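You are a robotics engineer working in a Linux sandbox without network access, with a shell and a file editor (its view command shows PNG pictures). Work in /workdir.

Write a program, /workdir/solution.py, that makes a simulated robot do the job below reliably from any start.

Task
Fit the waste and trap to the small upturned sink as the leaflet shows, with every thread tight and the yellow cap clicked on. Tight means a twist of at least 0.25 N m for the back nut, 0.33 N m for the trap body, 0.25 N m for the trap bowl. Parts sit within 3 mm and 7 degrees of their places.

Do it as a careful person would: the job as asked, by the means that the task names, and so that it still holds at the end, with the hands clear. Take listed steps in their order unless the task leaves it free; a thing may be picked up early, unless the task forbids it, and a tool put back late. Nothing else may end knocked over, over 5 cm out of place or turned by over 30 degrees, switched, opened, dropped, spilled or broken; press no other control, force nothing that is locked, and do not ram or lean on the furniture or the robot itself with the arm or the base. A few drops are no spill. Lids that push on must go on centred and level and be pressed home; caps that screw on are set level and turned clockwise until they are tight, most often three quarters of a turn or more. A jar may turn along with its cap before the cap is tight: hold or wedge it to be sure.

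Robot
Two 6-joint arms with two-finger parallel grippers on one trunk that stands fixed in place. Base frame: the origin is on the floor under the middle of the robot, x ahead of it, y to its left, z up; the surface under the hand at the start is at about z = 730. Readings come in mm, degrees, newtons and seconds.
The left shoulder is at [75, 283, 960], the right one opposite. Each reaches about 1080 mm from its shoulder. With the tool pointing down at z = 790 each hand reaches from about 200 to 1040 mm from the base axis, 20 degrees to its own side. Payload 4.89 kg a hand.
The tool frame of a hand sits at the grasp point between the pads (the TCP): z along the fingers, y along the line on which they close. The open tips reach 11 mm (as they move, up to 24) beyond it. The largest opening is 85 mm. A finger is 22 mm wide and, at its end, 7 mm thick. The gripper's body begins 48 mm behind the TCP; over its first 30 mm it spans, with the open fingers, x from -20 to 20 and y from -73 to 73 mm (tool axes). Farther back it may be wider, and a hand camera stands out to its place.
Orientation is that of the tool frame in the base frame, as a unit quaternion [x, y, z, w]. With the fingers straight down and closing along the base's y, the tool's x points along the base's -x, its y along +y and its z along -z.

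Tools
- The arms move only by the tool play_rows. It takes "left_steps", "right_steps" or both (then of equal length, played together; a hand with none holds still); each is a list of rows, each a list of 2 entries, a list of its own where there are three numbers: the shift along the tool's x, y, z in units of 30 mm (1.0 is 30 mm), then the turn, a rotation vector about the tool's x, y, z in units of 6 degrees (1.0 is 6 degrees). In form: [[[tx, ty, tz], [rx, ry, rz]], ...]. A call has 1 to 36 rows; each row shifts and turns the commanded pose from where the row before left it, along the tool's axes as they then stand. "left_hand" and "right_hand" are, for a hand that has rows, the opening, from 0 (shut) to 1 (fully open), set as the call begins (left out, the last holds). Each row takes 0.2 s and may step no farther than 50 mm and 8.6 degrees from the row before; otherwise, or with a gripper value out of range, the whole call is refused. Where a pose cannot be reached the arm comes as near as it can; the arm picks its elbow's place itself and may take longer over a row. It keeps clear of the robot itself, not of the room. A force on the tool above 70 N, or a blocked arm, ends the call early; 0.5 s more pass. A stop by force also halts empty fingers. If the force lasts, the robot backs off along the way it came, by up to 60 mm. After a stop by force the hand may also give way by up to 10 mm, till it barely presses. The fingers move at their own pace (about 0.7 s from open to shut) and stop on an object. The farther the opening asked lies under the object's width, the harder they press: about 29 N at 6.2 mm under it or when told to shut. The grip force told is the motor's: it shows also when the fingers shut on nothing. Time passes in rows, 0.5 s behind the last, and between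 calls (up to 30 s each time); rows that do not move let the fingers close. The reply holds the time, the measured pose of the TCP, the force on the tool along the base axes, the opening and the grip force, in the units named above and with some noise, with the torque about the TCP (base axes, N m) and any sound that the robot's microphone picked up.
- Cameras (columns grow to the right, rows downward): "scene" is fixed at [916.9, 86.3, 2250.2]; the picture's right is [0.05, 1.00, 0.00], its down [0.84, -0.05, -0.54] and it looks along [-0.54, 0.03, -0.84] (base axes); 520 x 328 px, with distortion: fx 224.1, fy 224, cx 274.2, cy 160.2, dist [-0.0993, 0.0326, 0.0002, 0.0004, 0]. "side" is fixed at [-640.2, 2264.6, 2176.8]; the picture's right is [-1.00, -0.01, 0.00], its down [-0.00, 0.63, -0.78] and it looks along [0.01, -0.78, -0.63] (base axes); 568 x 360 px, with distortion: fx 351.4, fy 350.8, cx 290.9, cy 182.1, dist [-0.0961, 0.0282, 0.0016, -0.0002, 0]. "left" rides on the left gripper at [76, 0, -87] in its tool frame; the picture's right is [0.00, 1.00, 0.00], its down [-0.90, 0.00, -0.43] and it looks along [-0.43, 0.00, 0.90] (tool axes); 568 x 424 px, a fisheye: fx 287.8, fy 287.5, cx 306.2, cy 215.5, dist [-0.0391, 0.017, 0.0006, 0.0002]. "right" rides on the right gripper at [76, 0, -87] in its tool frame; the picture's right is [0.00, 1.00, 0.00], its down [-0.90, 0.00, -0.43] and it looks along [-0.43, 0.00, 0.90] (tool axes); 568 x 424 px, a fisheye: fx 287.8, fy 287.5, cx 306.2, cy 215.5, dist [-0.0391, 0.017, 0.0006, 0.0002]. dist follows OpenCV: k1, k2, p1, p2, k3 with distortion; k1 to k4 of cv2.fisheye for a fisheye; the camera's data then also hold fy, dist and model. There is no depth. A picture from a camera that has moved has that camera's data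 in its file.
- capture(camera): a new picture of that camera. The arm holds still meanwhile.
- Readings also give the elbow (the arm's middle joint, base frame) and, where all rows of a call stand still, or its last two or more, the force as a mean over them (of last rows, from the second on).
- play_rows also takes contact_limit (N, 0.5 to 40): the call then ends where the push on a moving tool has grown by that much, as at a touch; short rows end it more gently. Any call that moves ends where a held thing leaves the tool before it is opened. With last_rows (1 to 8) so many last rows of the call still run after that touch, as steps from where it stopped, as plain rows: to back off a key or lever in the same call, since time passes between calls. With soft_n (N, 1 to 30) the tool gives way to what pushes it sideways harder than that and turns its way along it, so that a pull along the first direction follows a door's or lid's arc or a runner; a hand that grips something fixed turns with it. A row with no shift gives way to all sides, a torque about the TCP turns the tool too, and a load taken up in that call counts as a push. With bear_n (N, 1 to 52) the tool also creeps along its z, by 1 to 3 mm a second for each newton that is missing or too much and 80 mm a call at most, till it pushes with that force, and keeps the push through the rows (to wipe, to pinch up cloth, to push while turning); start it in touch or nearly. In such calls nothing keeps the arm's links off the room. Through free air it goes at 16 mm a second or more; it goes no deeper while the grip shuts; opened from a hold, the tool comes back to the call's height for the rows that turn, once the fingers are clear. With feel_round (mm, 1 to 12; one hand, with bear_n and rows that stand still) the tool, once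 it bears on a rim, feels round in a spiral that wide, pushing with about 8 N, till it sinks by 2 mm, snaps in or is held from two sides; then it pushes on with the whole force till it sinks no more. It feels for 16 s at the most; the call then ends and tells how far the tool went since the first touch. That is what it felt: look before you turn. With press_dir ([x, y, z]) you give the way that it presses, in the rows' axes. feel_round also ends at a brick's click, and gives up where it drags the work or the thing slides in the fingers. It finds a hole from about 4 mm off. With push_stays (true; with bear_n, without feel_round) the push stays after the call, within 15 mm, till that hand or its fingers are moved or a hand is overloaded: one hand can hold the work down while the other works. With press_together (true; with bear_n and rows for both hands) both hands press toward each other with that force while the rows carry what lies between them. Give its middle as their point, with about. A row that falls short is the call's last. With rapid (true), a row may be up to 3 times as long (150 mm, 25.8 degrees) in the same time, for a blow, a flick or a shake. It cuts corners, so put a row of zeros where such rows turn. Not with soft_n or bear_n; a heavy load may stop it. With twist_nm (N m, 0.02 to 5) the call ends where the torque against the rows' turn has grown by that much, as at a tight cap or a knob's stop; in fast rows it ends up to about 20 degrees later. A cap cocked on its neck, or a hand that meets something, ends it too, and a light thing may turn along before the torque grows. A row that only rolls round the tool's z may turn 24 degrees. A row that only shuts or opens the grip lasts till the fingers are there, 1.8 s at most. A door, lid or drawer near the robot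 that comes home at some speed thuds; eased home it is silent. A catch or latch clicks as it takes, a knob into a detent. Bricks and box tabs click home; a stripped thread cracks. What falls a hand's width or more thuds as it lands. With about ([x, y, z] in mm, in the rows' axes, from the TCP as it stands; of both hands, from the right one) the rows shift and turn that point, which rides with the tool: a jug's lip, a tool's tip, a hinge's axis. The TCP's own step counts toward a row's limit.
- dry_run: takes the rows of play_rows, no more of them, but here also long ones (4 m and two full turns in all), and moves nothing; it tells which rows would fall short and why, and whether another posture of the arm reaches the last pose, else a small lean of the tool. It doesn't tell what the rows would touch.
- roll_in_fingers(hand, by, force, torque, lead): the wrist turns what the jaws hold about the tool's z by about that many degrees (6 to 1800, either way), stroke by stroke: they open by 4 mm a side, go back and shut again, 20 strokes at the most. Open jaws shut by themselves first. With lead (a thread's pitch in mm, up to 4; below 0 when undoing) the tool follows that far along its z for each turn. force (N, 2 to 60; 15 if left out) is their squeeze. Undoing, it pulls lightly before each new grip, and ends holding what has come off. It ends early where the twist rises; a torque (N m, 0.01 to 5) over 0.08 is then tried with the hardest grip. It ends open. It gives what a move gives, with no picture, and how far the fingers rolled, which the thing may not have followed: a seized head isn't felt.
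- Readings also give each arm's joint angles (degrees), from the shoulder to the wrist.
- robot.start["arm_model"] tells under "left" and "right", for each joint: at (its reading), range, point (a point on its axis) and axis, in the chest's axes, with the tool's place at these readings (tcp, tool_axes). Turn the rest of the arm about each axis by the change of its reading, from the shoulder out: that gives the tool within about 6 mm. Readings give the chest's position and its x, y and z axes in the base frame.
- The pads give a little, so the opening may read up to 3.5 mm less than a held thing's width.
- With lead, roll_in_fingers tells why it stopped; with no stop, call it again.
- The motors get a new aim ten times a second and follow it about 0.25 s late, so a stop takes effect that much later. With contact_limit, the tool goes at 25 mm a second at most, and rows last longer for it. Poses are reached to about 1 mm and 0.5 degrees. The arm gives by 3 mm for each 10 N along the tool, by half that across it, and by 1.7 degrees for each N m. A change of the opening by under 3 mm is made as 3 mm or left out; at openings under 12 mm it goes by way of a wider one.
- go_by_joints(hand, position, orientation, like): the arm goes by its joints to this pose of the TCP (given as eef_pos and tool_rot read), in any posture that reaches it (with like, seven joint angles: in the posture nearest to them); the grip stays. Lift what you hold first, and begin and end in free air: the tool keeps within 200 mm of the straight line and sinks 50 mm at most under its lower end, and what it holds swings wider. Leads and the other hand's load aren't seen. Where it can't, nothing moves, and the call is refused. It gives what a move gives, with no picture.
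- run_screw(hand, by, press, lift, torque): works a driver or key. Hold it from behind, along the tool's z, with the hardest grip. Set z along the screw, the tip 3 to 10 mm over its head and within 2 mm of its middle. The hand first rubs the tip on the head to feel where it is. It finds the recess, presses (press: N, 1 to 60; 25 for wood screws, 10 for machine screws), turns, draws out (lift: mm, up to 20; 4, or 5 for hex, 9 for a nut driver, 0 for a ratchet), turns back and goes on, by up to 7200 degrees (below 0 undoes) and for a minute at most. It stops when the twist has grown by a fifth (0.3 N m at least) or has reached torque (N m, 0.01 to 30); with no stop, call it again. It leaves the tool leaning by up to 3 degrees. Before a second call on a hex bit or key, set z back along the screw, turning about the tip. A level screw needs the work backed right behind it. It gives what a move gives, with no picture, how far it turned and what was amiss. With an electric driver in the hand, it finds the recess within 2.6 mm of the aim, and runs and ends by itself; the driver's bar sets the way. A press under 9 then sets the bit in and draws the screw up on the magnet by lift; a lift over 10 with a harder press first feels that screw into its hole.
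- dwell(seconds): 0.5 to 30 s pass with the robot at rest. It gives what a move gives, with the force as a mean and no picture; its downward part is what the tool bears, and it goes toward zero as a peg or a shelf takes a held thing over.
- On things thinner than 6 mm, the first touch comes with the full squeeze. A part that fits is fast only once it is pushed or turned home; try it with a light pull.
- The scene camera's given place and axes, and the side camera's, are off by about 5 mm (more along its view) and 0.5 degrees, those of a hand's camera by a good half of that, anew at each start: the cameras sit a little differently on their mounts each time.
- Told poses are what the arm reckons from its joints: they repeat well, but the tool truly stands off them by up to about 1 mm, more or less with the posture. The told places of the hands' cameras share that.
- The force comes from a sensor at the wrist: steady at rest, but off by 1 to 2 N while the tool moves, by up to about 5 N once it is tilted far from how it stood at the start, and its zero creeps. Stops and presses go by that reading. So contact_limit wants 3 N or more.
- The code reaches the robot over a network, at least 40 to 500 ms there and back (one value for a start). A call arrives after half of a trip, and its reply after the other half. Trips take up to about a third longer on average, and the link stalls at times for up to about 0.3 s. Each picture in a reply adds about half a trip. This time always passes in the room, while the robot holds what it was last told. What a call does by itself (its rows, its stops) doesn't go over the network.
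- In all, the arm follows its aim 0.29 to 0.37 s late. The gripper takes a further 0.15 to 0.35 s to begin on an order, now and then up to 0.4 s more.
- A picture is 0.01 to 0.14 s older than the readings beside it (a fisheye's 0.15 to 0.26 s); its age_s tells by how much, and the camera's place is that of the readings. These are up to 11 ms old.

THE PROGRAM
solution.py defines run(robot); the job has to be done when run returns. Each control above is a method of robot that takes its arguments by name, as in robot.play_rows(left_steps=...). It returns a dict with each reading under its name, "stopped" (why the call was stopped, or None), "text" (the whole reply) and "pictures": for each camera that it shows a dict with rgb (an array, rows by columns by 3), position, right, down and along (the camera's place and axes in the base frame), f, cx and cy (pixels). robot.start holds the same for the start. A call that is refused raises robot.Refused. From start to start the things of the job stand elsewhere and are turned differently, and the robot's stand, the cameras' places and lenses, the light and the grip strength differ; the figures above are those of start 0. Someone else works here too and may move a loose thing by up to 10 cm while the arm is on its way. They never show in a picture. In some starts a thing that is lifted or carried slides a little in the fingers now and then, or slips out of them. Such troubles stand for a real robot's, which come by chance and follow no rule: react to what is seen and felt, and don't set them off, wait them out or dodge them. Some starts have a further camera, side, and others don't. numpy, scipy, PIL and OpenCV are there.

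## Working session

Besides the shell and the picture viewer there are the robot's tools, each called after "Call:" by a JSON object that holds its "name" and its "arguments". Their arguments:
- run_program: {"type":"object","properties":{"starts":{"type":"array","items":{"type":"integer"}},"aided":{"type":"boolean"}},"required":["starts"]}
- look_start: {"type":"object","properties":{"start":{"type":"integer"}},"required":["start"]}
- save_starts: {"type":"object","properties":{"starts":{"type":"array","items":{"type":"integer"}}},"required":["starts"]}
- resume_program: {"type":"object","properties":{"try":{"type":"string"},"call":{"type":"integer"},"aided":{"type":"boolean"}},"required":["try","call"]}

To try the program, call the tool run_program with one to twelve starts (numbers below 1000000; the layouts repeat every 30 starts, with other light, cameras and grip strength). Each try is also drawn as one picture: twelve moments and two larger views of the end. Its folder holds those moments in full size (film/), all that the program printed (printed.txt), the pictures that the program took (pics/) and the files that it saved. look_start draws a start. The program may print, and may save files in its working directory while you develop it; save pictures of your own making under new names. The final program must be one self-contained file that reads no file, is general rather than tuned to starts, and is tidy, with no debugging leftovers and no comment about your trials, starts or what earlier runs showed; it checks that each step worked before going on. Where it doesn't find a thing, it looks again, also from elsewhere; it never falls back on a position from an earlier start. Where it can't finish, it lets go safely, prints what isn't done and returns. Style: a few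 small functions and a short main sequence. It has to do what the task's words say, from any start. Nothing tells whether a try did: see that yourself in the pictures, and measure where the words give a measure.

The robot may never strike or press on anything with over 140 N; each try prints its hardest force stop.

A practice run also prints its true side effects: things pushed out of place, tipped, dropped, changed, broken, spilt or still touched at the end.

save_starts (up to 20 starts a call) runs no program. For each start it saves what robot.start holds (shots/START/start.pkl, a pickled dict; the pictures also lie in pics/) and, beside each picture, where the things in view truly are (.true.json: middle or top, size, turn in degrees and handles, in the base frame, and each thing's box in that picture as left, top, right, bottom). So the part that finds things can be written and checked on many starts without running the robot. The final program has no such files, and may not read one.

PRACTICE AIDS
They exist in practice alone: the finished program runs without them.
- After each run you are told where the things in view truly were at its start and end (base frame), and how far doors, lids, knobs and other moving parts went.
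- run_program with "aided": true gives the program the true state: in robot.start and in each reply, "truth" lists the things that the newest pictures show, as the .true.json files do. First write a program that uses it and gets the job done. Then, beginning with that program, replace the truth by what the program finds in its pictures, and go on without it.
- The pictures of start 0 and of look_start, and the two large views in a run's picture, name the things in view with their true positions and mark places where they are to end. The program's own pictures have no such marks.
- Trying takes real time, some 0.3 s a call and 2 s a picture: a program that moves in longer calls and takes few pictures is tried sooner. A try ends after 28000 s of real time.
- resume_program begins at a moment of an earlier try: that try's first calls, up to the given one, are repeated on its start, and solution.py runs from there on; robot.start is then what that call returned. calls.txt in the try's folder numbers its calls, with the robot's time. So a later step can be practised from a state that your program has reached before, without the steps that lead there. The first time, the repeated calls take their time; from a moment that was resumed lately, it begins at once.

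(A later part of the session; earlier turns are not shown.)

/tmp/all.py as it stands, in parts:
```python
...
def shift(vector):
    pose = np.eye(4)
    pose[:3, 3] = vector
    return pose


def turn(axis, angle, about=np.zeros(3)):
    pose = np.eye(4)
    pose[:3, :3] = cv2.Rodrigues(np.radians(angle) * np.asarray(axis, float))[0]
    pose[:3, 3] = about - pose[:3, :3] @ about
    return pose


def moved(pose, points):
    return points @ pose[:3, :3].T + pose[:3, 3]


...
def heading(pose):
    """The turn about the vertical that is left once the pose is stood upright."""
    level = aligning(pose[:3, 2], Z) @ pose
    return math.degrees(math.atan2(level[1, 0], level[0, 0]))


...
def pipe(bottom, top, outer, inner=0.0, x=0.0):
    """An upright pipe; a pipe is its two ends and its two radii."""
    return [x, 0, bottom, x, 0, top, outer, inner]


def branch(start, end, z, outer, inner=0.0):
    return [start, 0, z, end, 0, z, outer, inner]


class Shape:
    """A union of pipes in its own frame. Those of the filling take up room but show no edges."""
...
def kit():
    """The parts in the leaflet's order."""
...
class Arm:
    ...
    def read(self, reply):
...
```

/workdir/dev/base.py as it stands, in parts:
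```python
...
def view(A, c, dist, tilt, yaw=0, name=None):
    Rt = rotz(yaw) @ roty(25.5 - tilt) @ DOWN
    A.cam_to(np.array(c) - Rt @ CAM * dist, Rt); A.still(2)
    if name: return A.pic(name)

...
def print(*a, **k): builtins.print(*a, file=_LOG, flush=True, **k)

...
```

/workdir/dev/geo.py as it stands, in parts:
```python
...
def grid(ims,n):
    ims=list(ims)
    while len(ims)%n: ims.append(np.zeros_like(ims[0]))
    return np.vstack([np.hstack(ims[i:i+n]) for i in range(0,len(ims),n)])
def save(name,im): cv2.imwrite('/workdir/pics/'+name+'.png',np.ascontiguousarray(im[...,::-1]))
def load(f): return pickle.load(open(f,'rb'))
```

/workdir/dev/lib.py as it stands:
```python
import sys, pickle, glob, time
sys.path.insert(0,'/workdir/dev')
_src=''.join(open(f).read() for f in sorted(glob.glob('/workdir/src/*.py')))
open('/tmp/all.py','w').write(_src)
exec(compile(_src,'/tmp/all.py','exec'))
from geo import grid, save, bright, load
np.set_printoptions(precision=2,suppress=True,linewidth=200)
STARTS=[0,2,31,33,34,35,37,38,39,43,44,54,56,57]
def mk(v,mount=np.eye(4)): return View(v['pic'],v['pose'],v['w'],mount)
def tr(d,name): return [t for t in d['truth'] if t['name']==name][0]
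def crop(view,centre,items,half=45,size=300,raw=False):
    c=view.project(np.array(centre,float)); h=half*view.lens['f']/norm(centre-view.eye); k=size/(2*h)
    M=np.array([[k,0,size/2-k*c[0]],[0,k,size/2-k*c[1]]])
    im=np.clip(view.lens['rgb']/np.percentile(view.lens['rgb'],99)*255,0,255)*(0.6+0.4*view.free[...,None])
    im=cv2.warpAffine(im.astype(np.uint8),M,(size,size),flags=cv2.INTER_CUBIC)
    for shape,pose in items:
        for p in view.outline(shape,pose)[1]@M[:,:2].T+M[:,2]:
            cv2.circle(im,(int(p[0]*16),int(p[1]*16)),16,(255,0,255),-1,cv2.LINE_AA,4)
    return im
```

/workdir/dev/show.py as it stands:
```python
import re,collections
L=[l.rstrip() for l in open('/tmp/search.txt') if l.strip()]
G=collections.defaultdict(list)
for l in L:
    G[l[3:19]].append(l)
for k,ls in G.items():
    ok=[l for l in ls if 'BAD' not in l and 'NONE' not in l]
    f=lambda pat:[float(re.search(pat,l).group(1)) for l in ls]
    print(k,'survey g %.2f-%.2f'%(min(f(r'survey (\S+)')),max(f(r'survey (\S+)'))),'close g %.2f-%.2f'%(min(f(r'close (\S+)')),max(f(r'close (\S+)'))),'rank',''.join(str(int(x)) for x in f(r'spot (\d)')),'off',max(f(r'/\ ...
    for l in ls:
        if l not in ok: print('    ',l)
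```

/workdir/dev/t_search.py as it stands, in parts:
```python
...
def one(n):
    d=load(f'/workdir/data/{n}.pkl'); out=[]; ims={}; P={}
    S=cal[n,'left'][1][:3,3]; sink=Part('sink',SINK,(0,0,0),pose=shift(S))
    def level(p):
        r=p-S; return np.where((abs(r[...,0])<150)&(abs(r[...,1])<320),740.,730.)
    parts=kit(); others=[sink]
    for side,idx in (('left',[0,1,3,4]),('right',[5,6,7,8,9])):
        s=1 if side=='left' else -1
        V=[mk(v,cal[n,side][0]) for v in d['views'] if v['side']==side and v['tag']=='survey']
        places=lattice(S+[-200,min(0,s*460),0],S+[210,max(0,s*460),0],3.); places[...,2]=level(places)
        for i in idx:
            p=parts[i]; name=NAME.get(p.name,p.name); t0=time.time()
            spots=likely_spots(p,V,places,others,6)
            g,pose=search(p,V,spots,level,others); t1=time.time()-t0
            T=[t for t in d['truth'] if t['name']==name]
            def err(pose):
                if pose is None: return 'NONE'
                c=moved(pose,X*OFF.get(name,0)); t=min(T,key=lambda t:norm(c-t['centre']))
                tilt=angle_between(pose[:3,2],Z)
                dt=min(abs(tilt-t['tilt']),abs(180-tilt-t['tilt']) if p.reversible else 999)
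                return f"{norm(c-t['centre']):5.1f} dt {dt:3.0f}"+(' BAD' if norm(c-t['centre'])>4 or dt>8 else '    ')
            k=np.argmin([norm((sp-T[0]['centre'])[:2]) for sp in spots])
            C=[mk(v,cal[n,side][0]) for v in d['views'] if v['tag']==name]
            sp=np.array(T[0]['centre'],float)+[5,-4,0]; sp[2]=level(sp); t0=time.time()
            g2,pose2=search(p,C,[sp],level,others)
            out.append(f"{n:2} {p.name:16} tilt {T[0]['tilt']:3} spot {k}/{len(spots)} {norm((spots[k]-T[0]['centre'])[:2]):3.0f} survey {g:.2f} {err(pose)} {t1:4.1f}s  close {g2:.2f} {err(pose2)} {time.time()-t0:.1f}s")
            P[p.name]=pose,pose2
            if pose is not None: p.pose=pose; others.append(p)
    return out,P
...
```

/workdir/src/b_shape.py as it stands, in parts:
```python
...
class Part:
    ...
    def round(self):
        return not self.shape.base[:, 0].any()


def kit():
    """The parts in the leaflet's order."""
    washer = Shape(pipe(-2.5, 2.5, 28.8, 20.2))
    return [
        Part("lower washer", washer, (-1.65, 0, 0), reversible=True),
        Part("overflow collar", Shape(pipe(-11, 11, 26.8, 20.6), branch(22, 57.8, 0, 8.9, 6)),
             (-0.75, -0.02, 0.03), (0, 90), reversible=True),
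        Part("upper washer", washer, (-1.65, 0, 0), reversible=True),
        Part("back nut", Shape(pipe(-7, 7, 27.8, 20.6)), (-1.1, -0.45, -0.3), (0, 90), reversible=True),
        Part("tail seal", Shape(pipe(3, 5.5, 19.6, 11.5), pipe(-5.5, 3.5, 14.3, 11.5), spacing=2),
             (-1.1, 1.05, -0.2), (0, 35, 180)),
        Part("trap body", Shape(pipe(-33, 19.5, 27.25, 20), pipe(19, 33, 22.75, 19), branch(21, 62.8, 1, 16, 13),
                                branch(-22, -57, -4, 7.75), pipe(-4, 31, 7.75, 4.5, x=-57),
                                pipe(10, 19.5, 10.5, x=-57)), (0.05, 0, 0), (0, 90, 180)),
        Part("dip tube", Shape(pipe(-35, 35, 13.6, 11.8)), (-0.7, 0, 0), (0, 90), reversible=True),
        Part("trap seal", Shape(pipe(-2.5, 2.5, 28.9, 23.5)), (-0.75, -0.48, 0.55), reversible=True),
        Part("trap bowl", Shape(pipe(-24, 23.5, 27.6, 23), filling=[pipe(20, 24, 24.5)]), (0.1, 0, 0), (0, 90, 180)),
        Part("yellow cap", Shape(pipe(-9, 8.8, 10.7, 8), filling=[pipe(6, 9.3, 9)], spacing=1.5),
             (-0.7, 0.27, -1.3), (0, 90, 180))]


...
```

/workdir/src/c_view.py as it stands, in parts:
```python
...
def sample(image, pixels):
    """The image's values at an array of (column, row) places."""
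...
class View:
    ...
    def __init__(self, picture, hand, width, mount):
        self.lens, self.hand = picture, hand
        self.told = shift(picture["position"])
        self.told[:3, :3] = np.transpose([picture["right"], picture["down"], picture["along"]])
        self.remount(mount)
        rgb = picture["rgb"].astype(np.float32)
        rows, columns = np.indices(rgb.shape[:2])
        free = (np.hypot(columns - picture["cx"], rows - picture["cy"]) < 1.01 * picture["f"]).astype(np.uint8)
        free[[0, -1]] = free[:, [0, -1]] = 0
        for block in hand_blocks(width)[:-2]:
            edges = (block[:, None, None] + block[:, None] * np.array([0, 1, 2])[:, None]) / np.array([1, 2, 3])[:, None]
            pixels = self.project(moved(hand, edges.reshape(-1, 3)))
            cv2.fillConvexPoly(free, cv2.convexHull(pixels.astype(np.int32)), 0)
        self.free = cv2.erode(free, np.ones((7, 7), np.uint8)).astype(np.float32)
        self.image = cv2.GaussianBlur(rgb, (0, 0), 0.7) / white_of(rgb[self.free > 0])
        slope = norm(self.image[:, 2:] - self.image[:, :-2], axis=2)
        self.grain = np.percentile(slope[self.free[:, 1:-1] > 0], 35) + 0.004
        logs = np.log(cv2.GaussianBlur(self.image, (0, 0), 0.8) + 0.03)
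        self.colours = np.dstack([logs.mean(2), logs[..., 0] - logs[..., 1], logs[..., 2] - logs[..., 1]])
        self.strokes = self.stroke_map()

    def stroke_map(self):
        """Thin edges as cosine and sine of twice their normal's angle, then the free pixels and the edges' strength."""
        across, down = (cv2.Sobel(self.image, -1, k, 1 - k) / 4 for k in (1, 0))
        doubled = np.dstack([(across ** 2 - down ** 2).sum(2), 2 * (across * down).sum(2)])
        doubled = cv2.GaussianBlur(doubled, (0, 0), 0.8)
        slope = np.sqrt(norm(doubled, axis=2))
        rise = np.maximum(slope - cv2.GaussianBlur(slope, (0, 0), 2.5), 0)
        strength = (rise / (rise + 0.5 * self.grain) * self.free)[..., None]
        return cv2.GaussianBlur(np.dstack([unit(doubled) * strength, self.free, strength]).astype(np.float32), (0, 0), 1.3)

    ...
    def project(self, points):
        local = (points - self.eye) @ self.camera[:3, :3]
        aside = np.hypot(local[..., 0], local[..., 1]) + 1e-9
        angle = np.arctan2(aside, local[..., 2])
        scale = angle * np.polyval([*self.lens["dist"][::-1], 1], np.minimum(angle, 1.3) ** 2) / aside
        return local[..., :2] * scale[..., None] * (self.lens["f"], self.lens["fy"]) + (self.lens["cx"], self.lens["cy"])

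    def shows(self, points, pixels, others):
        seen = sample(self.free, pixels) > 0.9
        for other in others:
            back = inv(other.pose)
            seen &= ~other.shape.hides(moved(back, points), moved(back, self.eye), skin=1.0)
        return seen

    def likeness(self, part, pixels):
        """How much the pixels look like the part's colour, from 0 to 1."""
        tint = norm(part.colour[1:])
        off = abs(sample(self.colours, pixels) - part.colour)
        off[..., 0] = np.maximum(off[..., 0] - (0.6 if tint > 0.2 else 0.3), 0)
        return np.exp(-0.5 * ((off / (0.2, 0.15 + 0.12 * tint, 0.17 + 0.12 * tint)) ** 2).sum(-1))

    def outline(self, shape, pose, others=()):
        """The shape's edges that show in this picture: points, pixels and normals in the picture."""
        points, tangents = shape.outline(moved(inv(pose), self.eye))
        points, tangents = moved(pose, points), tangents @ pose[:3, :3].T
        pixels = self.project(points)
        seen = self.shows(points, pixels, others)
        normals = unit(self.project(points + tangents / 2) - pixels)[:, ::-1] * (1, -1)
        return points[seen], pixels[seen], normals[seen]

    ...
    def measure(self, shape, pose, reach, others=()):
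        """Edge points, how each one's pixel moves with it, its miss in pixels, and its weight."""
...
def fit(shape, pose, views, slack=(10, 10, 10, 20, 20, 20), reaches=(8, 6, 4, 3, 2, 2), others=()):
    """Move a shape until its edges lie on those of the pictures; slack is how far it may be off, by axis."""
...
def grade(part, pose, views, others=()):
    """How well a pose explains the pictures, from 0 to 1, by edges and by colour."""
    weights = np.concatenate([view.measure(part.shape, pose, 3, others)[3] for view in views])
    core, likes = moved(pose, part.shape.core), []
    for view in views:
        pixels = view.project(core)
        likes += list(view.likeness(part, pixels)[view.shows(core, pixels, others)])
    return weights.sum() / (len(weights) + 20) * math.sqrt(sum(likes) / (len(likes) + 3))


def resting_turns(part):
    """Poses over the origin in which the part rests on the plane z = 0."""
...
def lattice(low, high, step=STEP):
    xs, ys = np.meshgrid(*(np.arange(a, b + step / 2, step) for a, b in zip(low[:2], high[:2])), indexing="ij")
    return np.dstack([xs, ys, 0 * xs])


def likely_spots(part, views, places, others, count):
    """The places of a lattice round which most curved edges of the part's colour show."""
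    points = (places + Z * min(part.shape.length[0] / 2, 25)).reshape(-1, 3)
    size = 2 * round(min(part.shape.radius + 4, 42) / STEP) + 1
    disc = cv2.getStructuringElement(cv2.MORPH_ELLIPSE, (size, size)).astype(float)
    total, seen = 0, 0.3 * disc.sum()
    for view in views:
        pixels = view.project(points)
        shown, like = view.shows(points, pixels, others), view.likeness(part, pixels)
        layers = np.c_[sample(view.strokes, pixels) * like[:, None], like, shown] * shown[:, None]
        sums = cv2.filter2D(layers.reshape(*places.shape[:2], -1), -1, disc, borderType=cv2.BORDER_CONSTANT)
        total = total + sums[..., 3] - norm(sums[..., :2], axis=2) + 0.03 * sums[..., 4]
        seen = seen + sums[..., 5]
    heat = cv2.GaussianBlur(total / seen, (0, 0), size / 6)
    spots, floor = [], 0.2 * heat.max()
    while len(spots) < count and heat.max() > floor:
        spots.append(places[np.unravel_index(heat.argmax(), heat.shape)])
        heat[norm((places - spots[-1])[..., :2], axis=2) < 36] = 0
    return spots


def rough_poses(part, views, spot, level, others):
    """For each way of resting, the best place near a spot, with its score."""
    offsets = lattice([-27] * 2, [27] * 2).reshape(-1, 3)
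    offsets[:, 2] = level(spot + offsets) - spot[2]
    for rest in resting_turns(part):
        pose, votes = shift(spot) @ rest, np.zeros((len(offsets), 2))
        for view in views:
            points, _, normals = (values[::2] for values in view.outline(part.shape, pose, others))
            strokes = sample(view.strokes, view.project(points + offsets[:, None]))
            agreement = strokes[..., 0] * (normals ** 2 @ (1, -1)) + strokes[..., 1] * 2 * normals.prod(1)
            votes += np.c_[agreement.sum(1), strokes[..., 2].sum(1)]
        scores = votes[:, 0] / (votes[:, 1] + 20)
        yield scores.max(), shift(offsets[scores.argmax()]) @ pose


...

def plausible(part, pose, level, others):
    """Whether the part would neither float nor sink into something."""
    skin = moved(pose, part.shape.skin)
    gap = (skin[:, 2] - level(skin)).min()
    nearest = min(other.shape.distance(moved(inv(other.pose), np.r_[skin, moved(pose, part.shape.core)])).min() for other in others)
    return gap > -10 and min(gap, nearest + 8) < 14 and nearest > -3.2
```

```bash
cd /workdir && python3 - <<'E'
p='/workdir/src/c_view.py'
s=open(p).read()
a=s.index('    def likeness'); b=s.index('    def outline')
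s=s[:a]+'''    def likeness(self, part):
        """How much each pixel looks like the part's colour, from 0 to 1."""
        if part.colour not in self.likes:
            tint = norm(part.colour[1:])
            off = abs(self.colours - np.float32(part.colour))
            off[..., 0] = np.maximum(off[..., 0] - (0.6 if tint > 0.2 else 0.3), 0)
            self.likes[part.colour] = np.exp(-0.5 * off ** 2 @ np.float32([0.2, 0.15 + 0.12 * tint, 0.17 + 0.12 * tint]) ** -2)
        return self.likes[part.colour]

'''+s[b:]
s=s.replace("self.strokes = self.stroke_map()","self.strokes, self.likes = self.stroke_map(), {}")
s=s.replace("view.likeness(part, pixels)[view.shows(core, pixels, others)]","sample(view.likeness(part), pixels)[view.shows(core, pixels, others)]")
s=s.replace("def shows(self, points, pixels, others):","def shows(self, points, pixels, others, skin=1.0):").replace("moved(back, self.eye), skin=1.0)","moved(back, self.eye), skin)")
s=s.replace('''        shown, like = view.shows(points, pixels, others), view.likeness(part, pixels)
        layers = np.c_[sample(view.strokes, pixels) * like[:, None], like, shown] * shown[:, None]
''','''        like = view.likeness(part)
        strokes = view.strokes * cv2.dilate(cv2.blur(like, (3, 3)), np.ones((7, 7)))[..., None]
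        shown = view.shows(points, pixels, others, skin=-4)
        layers = np.c_[sample(strokes, pixels), sample(like, pixels), shown] * shown[:, None]
''')
s=s.replace("total = total + sums[..., 3] - norm(sums[..., :2], axis=2) + 0.03 * sums[..., 4]","curved = sums[..., 3] - norm(sums[..., :2], axis=2)\n        total = total + (curved + 0.02 * sums[..., 4]) * np.sqrt(abs(sums[..., 4]) / disc.sum())")
open(p,'w').write(s)
E
cd dev; sed -i "s/('left',\[0,1,3,4\]),('right',\[5,6,7,8,9\])/('left',[0,3,4,1]),('right',[7,9,5,8,6])/" t_search.py; export OMP_NUM_THREADS=1 OPENBLAS_NUM_THREADS=1; time python3 t_search.py;  python3 show.py | grep -v "yellow cap  *tilt"
cat > t_view.py <<'E'
from lib import *
cal=load('/workdir/data/cal.pkl'); F=load('/workdir/data/found.pkl'); K={p.name:p for p in kit()}
NAME={'lower washer':'rubber washer','yellow cap':'blanking cap'}
ims=[]
for n,name,k in eval(sys.argv[1]):
    d=load(f'/workdir/data/{n}.pkl'); tn=NAME.get(name,name); side=[v for v in d['views'] if v['tag']==tn][0]['side']
    vs=[v for v in d['views'] if v['side']==side and v['tag']==(tn if k else 'survey')]
    p=F[n][name][k]
    ims+=[crop(mk(v,cal[n,side][0]),np.array(tr(d,tn)['centre'],float),[(K[name].shape,p)] if p is not None else [],K[name].shape.radius*1.25,280) for v in vs]
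save('sheet',grid(ims,6))
E
python3 t_view.py "[(2,'dip tube',1),(33,'dip tube',1),(56,'dip tube',1),(38,'trap body',1),(43,'trap body',1),(54,'trap body',1),(34,'trap bowl',1),(56,'trap bowl',1),(35,'trap body',1),(37,'yellow cap',1),(43,'yellow cap',1),(39,'tail seal',1)]"
```

```text
back nut         survey g 0.52-0.81 close g 0.61-0.72 rank 00000000000000 off 6.0
dip tube         survey g 0.28-0.60 close g 0.35-0.65 rank 11000040134130 off 238.0
      0 dip tube         tilt   0 spot 1/6  15 survey 0.45   6.8 dt   1 BAD  2.0s  close 0.41   0.9 dt   0     0.5s
      2 dip tube         tilt  90 spot 1/6  27 survey 0.60   4.9 dt  12 BAD  2.2s  close 0.65   1.3 dt   0     0.6s
     33 dip tube         tilt  72 spot 0/6  23 survey 0.59  12.2 dt   5 BAD  2.1s  close 0.38  11.6 dt   2 BAD 0.5s
     39 dip tube         tilt  90 spot 1/6  46 survey 0.33 305.4 dt   4 BAD  2.0s  close 0.63   0.8 dt   1     0.5s
     44 dip tube         tilt   0 spot 4/6 238 survey 0.28 258.3 dt  83 BAD  2.1s  close 0.43   1.7 dt   2     0.5s
     54 dip tube         tilt   0 spot 1/6  14 survey 0.38 141.7 dt  84 BAD  2.2s  close 0.35   2.1 dt   0     0.6s
     56 dip tube         tilt  74 spot 3/6  11 survey 0.52  12.6 dt   2 BAD  1.9s  close 0.37  11.8 dt   1 BAD 0.5s
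lower washer     survey g 0.59-0.62 close g 0.54-0.60 rank 10011111110111 off 5.0
     43 lower washer     tilt   0 spot 1/6   2 survey 0.59   0.9 dt   8 BAD  0.6s  close 0.57   1.3 dt   0     0.1s
overflow collar  survey g 0.67-0.75 close g 0.59-0.67 rank 20000000000000 off 17.0
tail seal        survey g 0.44-0.78 close g 0.59-0.78 rank 00000000000000 off 10.0
trap body        survey g 0.26-0.62 close g 0.35-0.63 rank 00010002103010 off 246.0
      2 trap body        tilt   0 spot 0/6 177 survey 0.26 195.4 dt  93 BAD 11.3s  close 0.47   0.8 dt   2     1.8s
     31 trap body        tilt  90 spot 0/6  13 survey 0.51   4.4 dt   2 BAD 10.9s  close 0.58   2.1 dt   1     1.7s
     38 trap body        tilt  77 spot 2/6  17 survey 0.34   6.0 dt  15 BAD 10.9s  close 0.39   2.5 dt   3     1.8s
     43 trap body        tilt  72 spot 0/6  17 survey 0.50   2.8 dt   4     11.4s  close 0.35   6.6 dt   9 BAD 1.8s
     44 trap body        tilt   0 spot 3/6 246 survey 0.28 314.5 dt  95 BAD 12.0s  close 0.47   1.2 dt   1     1.9s
     54 trap body        tilt 102 spot 0/6  14 survey 0.54   1.7 dt   4     12.3s  close 0.41   5.3 dt   0 BAD 1.9s
trap bowl        survey g 0.23-0.74 close g 0.47-0.71 rank 24505000032301 off 241.0
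      0 trap bowl        tilt   0 spot 2/6 176 survey 0.38 143.2 dt  78 BAD  2.9s  close 0.70   2.1 dt   1     0.7s
      2 trap bowl        tilt   0 spot 4/6 185 survey 0.37 172.9 dt  78 BAD  3.0s  close 0.67   2.0 dt   1     0.7s
     34 trap bowl        tilt  20 spot 5/6 206 survey 0.41 369.6 dt  65 BAD  2.9s  close 0.47  14.1 dt  72 BAD 0.6s
     37 trap bowl        tilt   0 spot 0/6 202 survey 0.23 177.0 dt  91 BAD  3.0s  close 0.66   1.1 dt   1     0.7s
     43 trap bowl        tilt   0 spot 3/6 241 survey 0.31 224.8 dt  96 BAD  3.0s  close 0.67   2.4 dt   1     0.6s
     44 trap bowl        tilt   0 spot 2/6 166 survey 0.26 167.9 dt  92 BAD  3.1s  close 0.67   2.5 dt   1     0.7s
     54 trap bowl        tilt   0 spot 3/6 154 survey 0.31 161.4 dt  91 BAD  3.0s  close 0.69   2.2 dt   1     0.7s
     57 trap bowl        tilt   0 spot 1/6 217 survey 0.25 235.6 dt  89 BAD  3.1s  close 0.67   1.7 dt   1     0.7s
trap seal        survey g 0.31-0.47 close g 0.50-0.60 rank 00000000000000 off 7.0
     31 trap seal        tilt   0 spot 0/6   6 survey 0.37   4.9 dt   4 BAD  0.8s  close 0.54   0.4 dt   6     0.1s
     56 trap seal        tilt   0 spot 0/6   6 survey 0.34   1.5 dt   2      0.8s  close 0.50   1.5 dt   9 BAD 0.2s
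yellow cap       survey g 0.28-0.59 close g 0.41-0.70 rank 00000000000000 off 5.0
real	3m46.888s
user	7m27.278s
sys	0m0.380s
```

View /workdir/pics/sheet.png

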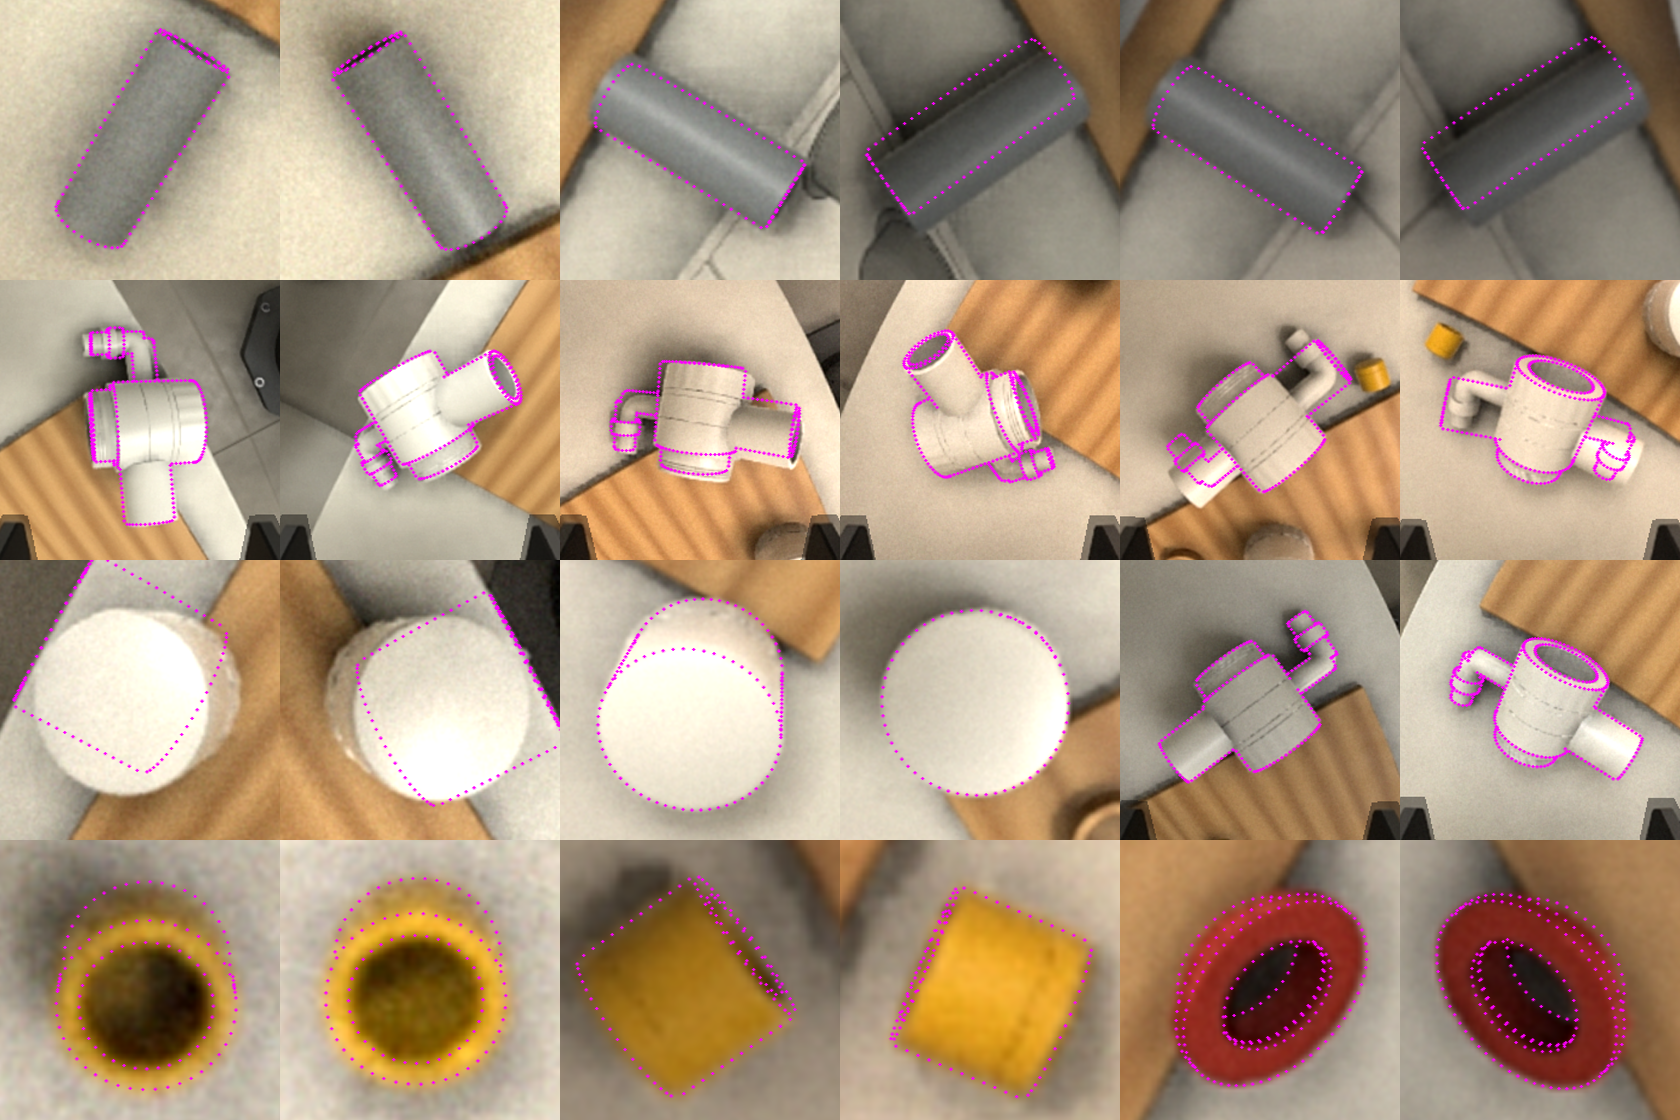

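```bash
cd /workdir/dev && cat > t_heat.py <<'E'
from t_search import *
ims=[]
for n,i in eval(sys.argv[1]):
    d=load(f'/workdir/data/{n}.pkl'); S=cal[n,'left'][1][:3,3]; p=kit()[i]
    V=[mk(v,cal[n,'right'][0]) for v in d['views'] if v['side']=='right' and v['tag']=='survey']
    v=V[1]
    g=lambda a:np.repeat(np.clip(a*255,0,255).astype(np.uint8)[...,None],3,2)
    ims+=[np.clip(v.image*170,0,255).astype(np.uint8)[:300],g(v.likeness(p))[:300],g(v.strokes[...,3]*2)[:300]]
save('sheet',grid(ims,3))
E
python3 t_heat.py "[(37,8),(44,5),(56,8),(44,6)]"
```

```text
(no output)
```

View /workdir/pics/sheet.png

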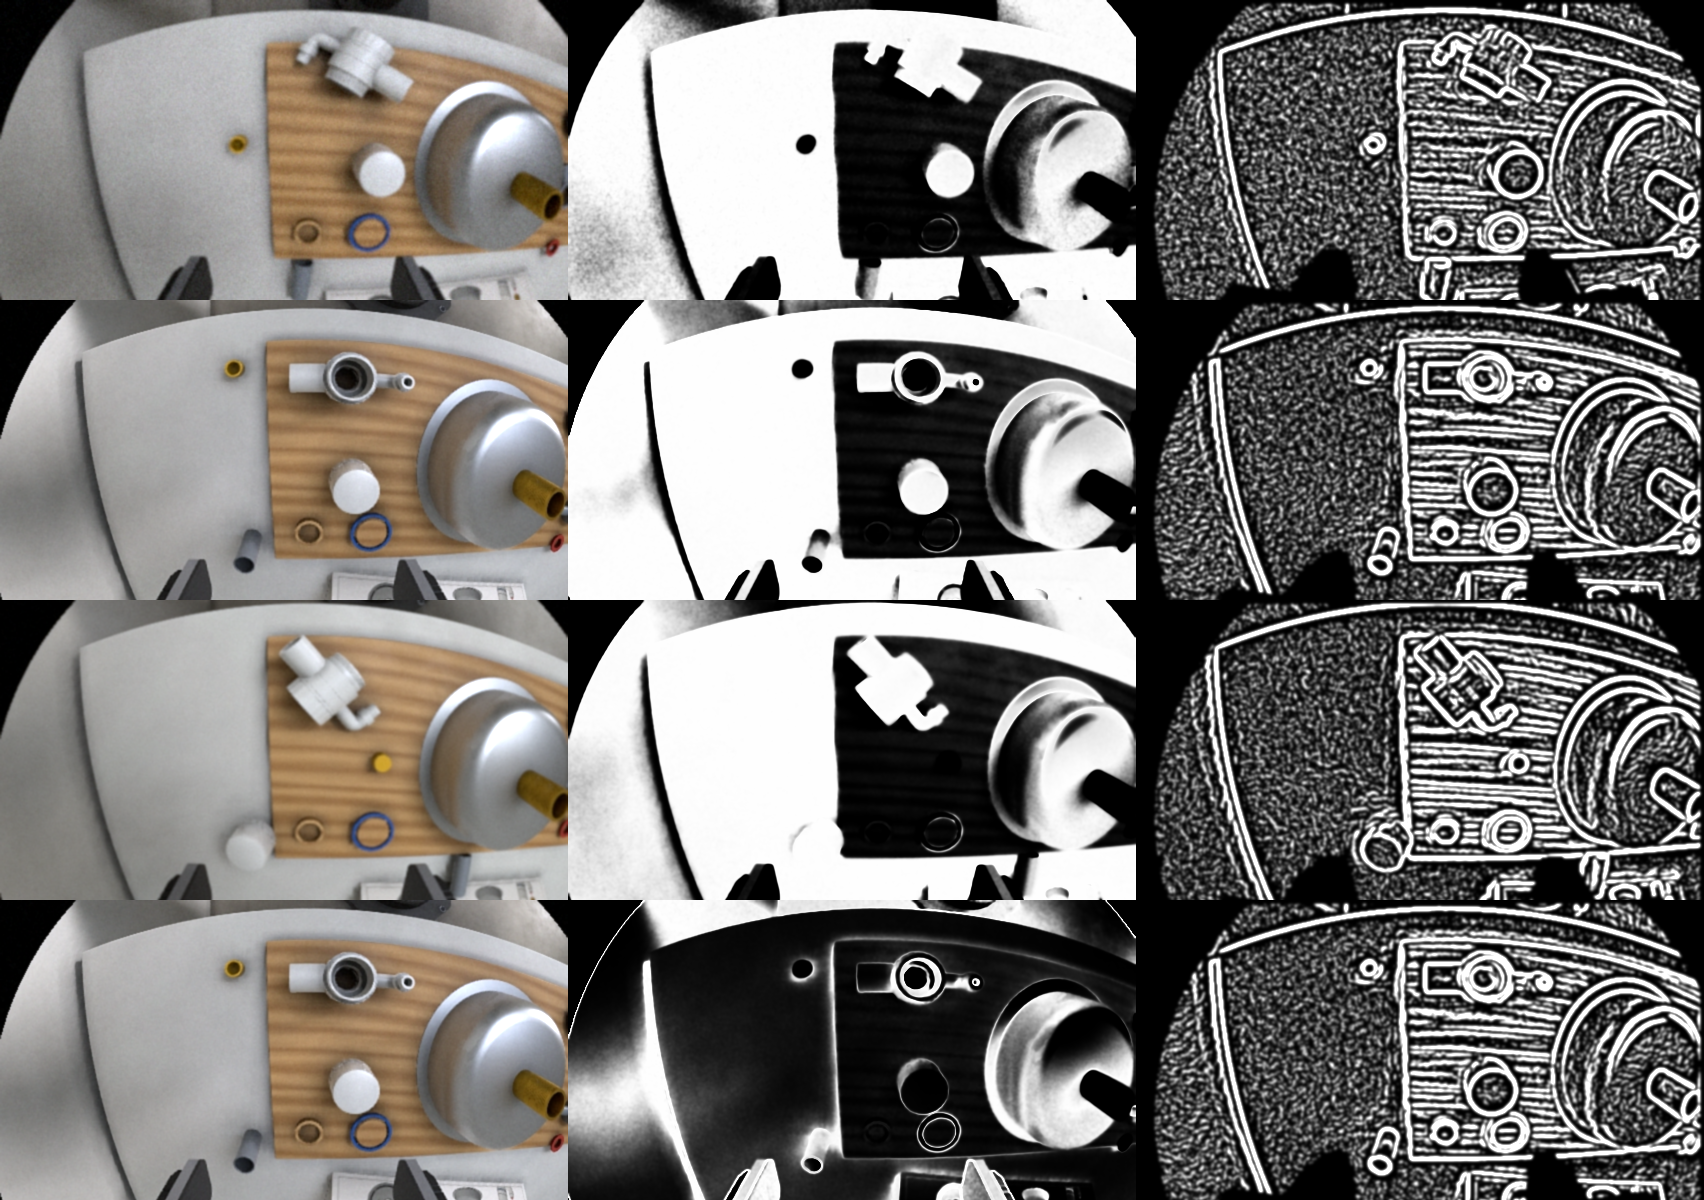

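```bash
cd /workdir && python3 - <<'E'
p='/workdir/src/c_view.py'
s=open(p).read()
s=s.replace('''        rise = np.maximum(slope - cv2.GaussianBlur(slope, (0, 0), 2.5), 0)
        strength = (rise / (rise + 0.5 * self.grain) * self.free)[..., None]
''','''        rise = np.maximum(slope - cv2.GaussianBlur(slope, (0, 0), 2.5) - 0.2 * self.grain, 0) ** 2
        strength = (rise / (rise + (0.6 * self.grain) ** 2) * self.free)[..., None]
''')
a=s.index('def rough_poses'); b=s.index('def plausible')
s=s[:a]+'''def best_shift(part, pose, shifts, views, others):
    """The shift of a pose that lays its outline best on the pictures' edges: its score and the pose."""
    edges, likes, seen = 0, 0, 20
    for view in views:
        points, _, normals = (values[::2] for values in view.outline(part.shape, pose, others))
        strokes = sample(view.strokes, view.project(points + shifts[:, None]))
        edges = edges + strokes[..., 0] @ (normals ** 2 @ (1, -1)) + strokes[..., 1] @ (2 * normals.prod(1))
        core = moved(pose, part.shape.core[::1 + len(part.shape.core) // 16])
        likes = likes + sample(view.likeness(part), view.project(core + shifts[:, None])).mean(1) * strokes[..., 2].sum(1)
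        seen = seen + strokes[..., 2].sum(1)
    scores = edges / seen * np.sqrt(likes / seen)
    return scores.max(), shift(shifts[scores.argmax()]) @ pose


def ranked(entries):
    return sorted(entries, key=lambda entry: -entry[0])


def search(part, views, spots, level, others):
    """The best pose of the part near any of the spots, and its grade: first lying flat, then leaning, then fitted."""
    flat = []
    for spot in spots:
        shifts = lattice([-27] * 2, [27] * 2).reshape(-1, 3)
        shifts[:, 2] = level(spot + shifts) - spot[2]
        rough = ranked(best_shift(part, shift(spot) @ rest, shifts, views, others) for rest in resting_turns(part))
        kinds = [round(pose[2, 2], 1) for _, pose in rough]
        flat += [entry for k, entry in enumerate(rough) if k < 6 or kinds[k] not in kinds[:k]]
    flat = ranked(flat)
    shifts = np.array(list(product(range(-9, 10, 3), range(-9, 10, 3), range(-8, 13, 4))), float)
    leans = [(0, 0)] + [(yaw, 16) for yaw in range(0, 360, 60)] + [(yaw, 30) for yaw in range(0, 360, 45)]
    found = []
    for score, pose in flat[:10]:
        if score > 0.4 * flat[0][0]:
            tipped = (turn(turn(Z, heading(pose) + yaw)[:3, 0], lean, pose[:3, 3]) @ pose for yaw, lean in leans)
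            for _, start in [(score, pose)] + ranked(best_shift(part, one, shifts, views, others) for one in tipped)[:3]:
                fitted = fit(part.shape, start, views, others=others)
                if plausible(part, fitted, level, others):
                    found.append((grade(part, fitted, views, others), fitted))
    return ranked(found)[0] if found else (0, None)


'''+s[b:]
open(p,'w').write(s)
p='/workdir/src/b_shape.py'
s=open(p).read()
s=s.replace("(-0.7, 0, 0), (0, 90)","(-0.65, 0, 0), (0, 90)")
open(p,'w').write(s)
E
cd dev; export OMP_NUM_THREADS=1 OPENBLAS_NUM_THREADS=1; time python3 t_search.py;  python3 show.py
```

```text
back nut         survey g 0.52-0.81 close g 0.61-0.71 rank 00000000000000 off 6.0
dip tube         survey g 0.41-0.62 close g 0.36-0.66 rank 12000041110430 off 42.0
      0 dip tube         tilt   0 spot 1/6  23 survey 0.46   9.3 dt   1 BAD  1.0s  close 0.42   0.9 dt   0     0.3s
      2 dip tube         tilt  90 spot 2/6  11 survey 0.59   4.1 dt   0 BAD  2.8s  close 0.66   1.4 dt   0     0.2s
     33 dip tube         tilt  72 spot 0/6  22 survey 0.62  12.2 dt   5 BAD  2.5s  close 0.55   1.5 dt   0     0.9s
     39 dip tube         tilt  90 spot 1/6  42 survey 0.52  11.7 dt  34 BAD  2.5s  close 0.65   0.8 dt   1     0.5s
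     54 dip tube         tilt   0 spot 4/6  14 survey 0.41 142.2 dt  86 BAD  2.0s  close 0.36   2.1 dt   0     0.2s
     56 dip tube         tilt  74 spot 3/6  13 survey 0.56   5.0 dt   3 BAD  2.3s  close 0.53   2.5 dt   1     0.8s
lower washer     survey g 0.59-0.62 close g 0.54-0.60 rank 10011111010111 off 5.0
overflow collar  survey g 0.67-0.75 close g 0.59-0.67 rank 00000000000000 off 16.0
tail seal        survey g 0.43-0.78 close g 0.59-0.78 rank 00000000000000 off 10.0
trap body        survey g 0.38-0.61 close g 0.34-0.62 rank 00010000002000 off 16.0
     31 trap body        tilt  90 spot 0/6  13 survey 0.49   4.3 dt   3 BAD 12.5s  close 0.59   2.1 dt   1     2.7s
     34 trap body        tilt  89 spot 0/6   5 survey 0.58   4.3 dt   1 BAD 13.1s  close 0.61   2.3 dt   1     3.2s
     38 trap body        tilt  77 spot 0/6  11 survey 0.38   7.4 dt  12 BAD 13.0s  close 0.43   3.3 dt   1     3.1s
     43 trap body        tilt  72 spot 0/6  10 survey 0.53   2.9 dt   1     12.9s  close 0.42   3.7 dt  17 BAD 3.1s
     54 trap body        tilt 102 spot 0/6  14 survey 0.60   4.1 dt   1 BAD 13.3s  close 0.44   2.9 dt   0     3.3s
     57 trap body        tilt  90 spot 0/6  10 survey 0.45   4.1 dt   6 BAD 12.6s  close 0.34   3.2 dt   1     3.1s
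trap bowl        survey g 0.45-0.74 close g 0.64-0.71 rank 01001000002001 off 144.0
     44 trap bowl        tilt   0 spot 2/6 144 survey 0.45 168.3 dt  67 BAD  3.7s  close 0.67   2.5 dt   1     0.8s
trap seal        survey g 0.32-0.47 close g 0.55-0.62 rank 00000000000000 off 7.0
     31 trap seal        tilt   0 spot 0/6   6 survey 0.38   5.4 dt   3 BAD  1.3s  close 0.62   1.8 dt   1     0.2s
     33 trap seal        tilt   0 spot 0/6   4 survey 0.38   5.6 dt   4 BAD  1.3s  close 0.61   1.9 dt   1     0.2s
     34 trap seal        tilt   0 spot 0/6   3 survey 0.39   4.8 dt   4 BAD  1.3s  close 0.58   2.6 dt   3     0.2s
     57 trap seal        tilt   0 spot 0/5   3 survey 0.41   4.0 dt   4 BAD  1.2s  close 0.56   2.8 dt   4     0.2s
yellow cap       survey g 0.27-0.59 close g 0.41-0.70 rank 00000000000000 off 5.0
      0 yellow cap       tilt   0 spot 0/1   4 survey 0.59   6.1 dt   7 BAD  1.2s  close 0.65   1.1 dt   2     0.8s
     33 yellow cap       tilt   0 spot 0/1   4 survey 0.48   5.2 dt   2 BAD  1.2s  close 0.63   1.1 dt   2     0.8s
     34 yellow cap       tilt   0 spot 0/1   2 survey 0.45   4.9 dt   3 BAD  1.2s  close 0.54   1.5 dt   1     0.8s
     37 yellow cap       tilt 180 spot 0/1   3 survey 0.27   5.5 dt  97 BAD  1.3s  close 0.41   1.4 dt   0     0.8s
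     39 yellow cap       tilt   0 spot 0/1   3 survey 0.43   1.7 dt  87 BAD  1.3s  close 0.58   0.8 dt   2     0.8s
     43 yellow cap       tilt  90 spot 0/1   5 survey 0.53   2.8 dt  12 BAD  1.1s  close 0.63   2.1 dt   2     0.8s
     44 yellow cap       tilt 180 spot 0/1   3 survey 0.30   2.5 dt  81 BAD  1.2s  close 0.50   1.0 dt   1     0.8s
real	4m32.748s
user	9m0.874s
sys	0m0.303s
```

```bash
cd /workdir/dev && cat > t_dims2.py <<'E'
from lib import *
cal=load('/workdir/data/cal.pkl'); F=load('/workdir/data/found.pkl')
name='trap body'
def f(a): return Shape(pipe(a[0],a[1],a[2],a[3]), pipe(a[1]-.5,a[4],a[5],a[6]), branch(21,a[7],a[8],a[9],a[10]), branch(-22,a[11],a[12],a[13]), pipe(a[12],a[14],a[15],a[16],x=a[11]), pipe(a[17],a[18],a[19],x=a[11]))
a=np.array([-33,19.5,27.25,20,33,22.75,19,62.8,1,16,13,-57,-4,7.75,31,7.75,4.5,10,19.5,10.5])
C=[]
for n in STARTS:
    if n in(43,38,57): continue
    d=load(f'/workdir/data/{n}.pkl')
    C.append([F[n][name][1],[mk(v,cal[n,'right'][0]) for v in d['views'] if v['tag']==name]])
def sc(a):
    sh=f(a); return np.mean([np.mean(np.concatenate([v.measure(sh,p,2.5)[3] for v in V])) for p,V in C])
for st in(1,1,.6,.4,.3):
    for c in C: c[0]=fit(f(a),c[0],c[1],reaches=(3,2,2))
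    s=sc(a)
    for i in range(1,len(a)):
        for sg in(-1,1):
            b=a.copy(); b[i]+=sg*st; sb=sc(b)
            if sb>s: a,s=b,sb; break
    print(round(s,3),a)
ims=[]
for p,V in C[:6]: ims+=[crop(v,p[:3,3],[(f(a),p)],72,420) for v in V]
save('sheet',grid(ims,4))
E
time python3 t_dims2.py
```

```text
0.539 [-33.    19.5   27.25  20.    34.    21.75  19.    62.8    1.    16.    13.   -57.    -4.     7.75  31.     7.75   4.5   10.    18.5   10.5 ]
0.563 [-33.    19.5   27.25  20.    34.    21.75  19.    62.8    1.    16.    13.   -57.    -4.     7.75  31.     7.75   4.5   10.    18.5   10.5 ]
0.587 [-33.    19.5   27.25  20.6   34.    22.35  19.6   62.8    1.    16.    13.   -57.    -4.     7.75  30.4    7.75   4.5   10.    19.1   10.5 ]
0.605 [-33.    19.5   27.65  20.6   34.    22.35  19.6   62.8    1.    16.    13.   -57.    -4.     7.75  30.8    7.75   4.5   10.    19.1   10.5 ]
0.613 [-33.    19.2   27.65  20.6   34.    22.65  19.6   62.8    1.    16.    12.7  -57.    -4.     7.75  30.8    7.75   4.2   10.    19.1   10.5 ]
real	0m8.842s
user	0m8.926s
sys	0m0.120s
```

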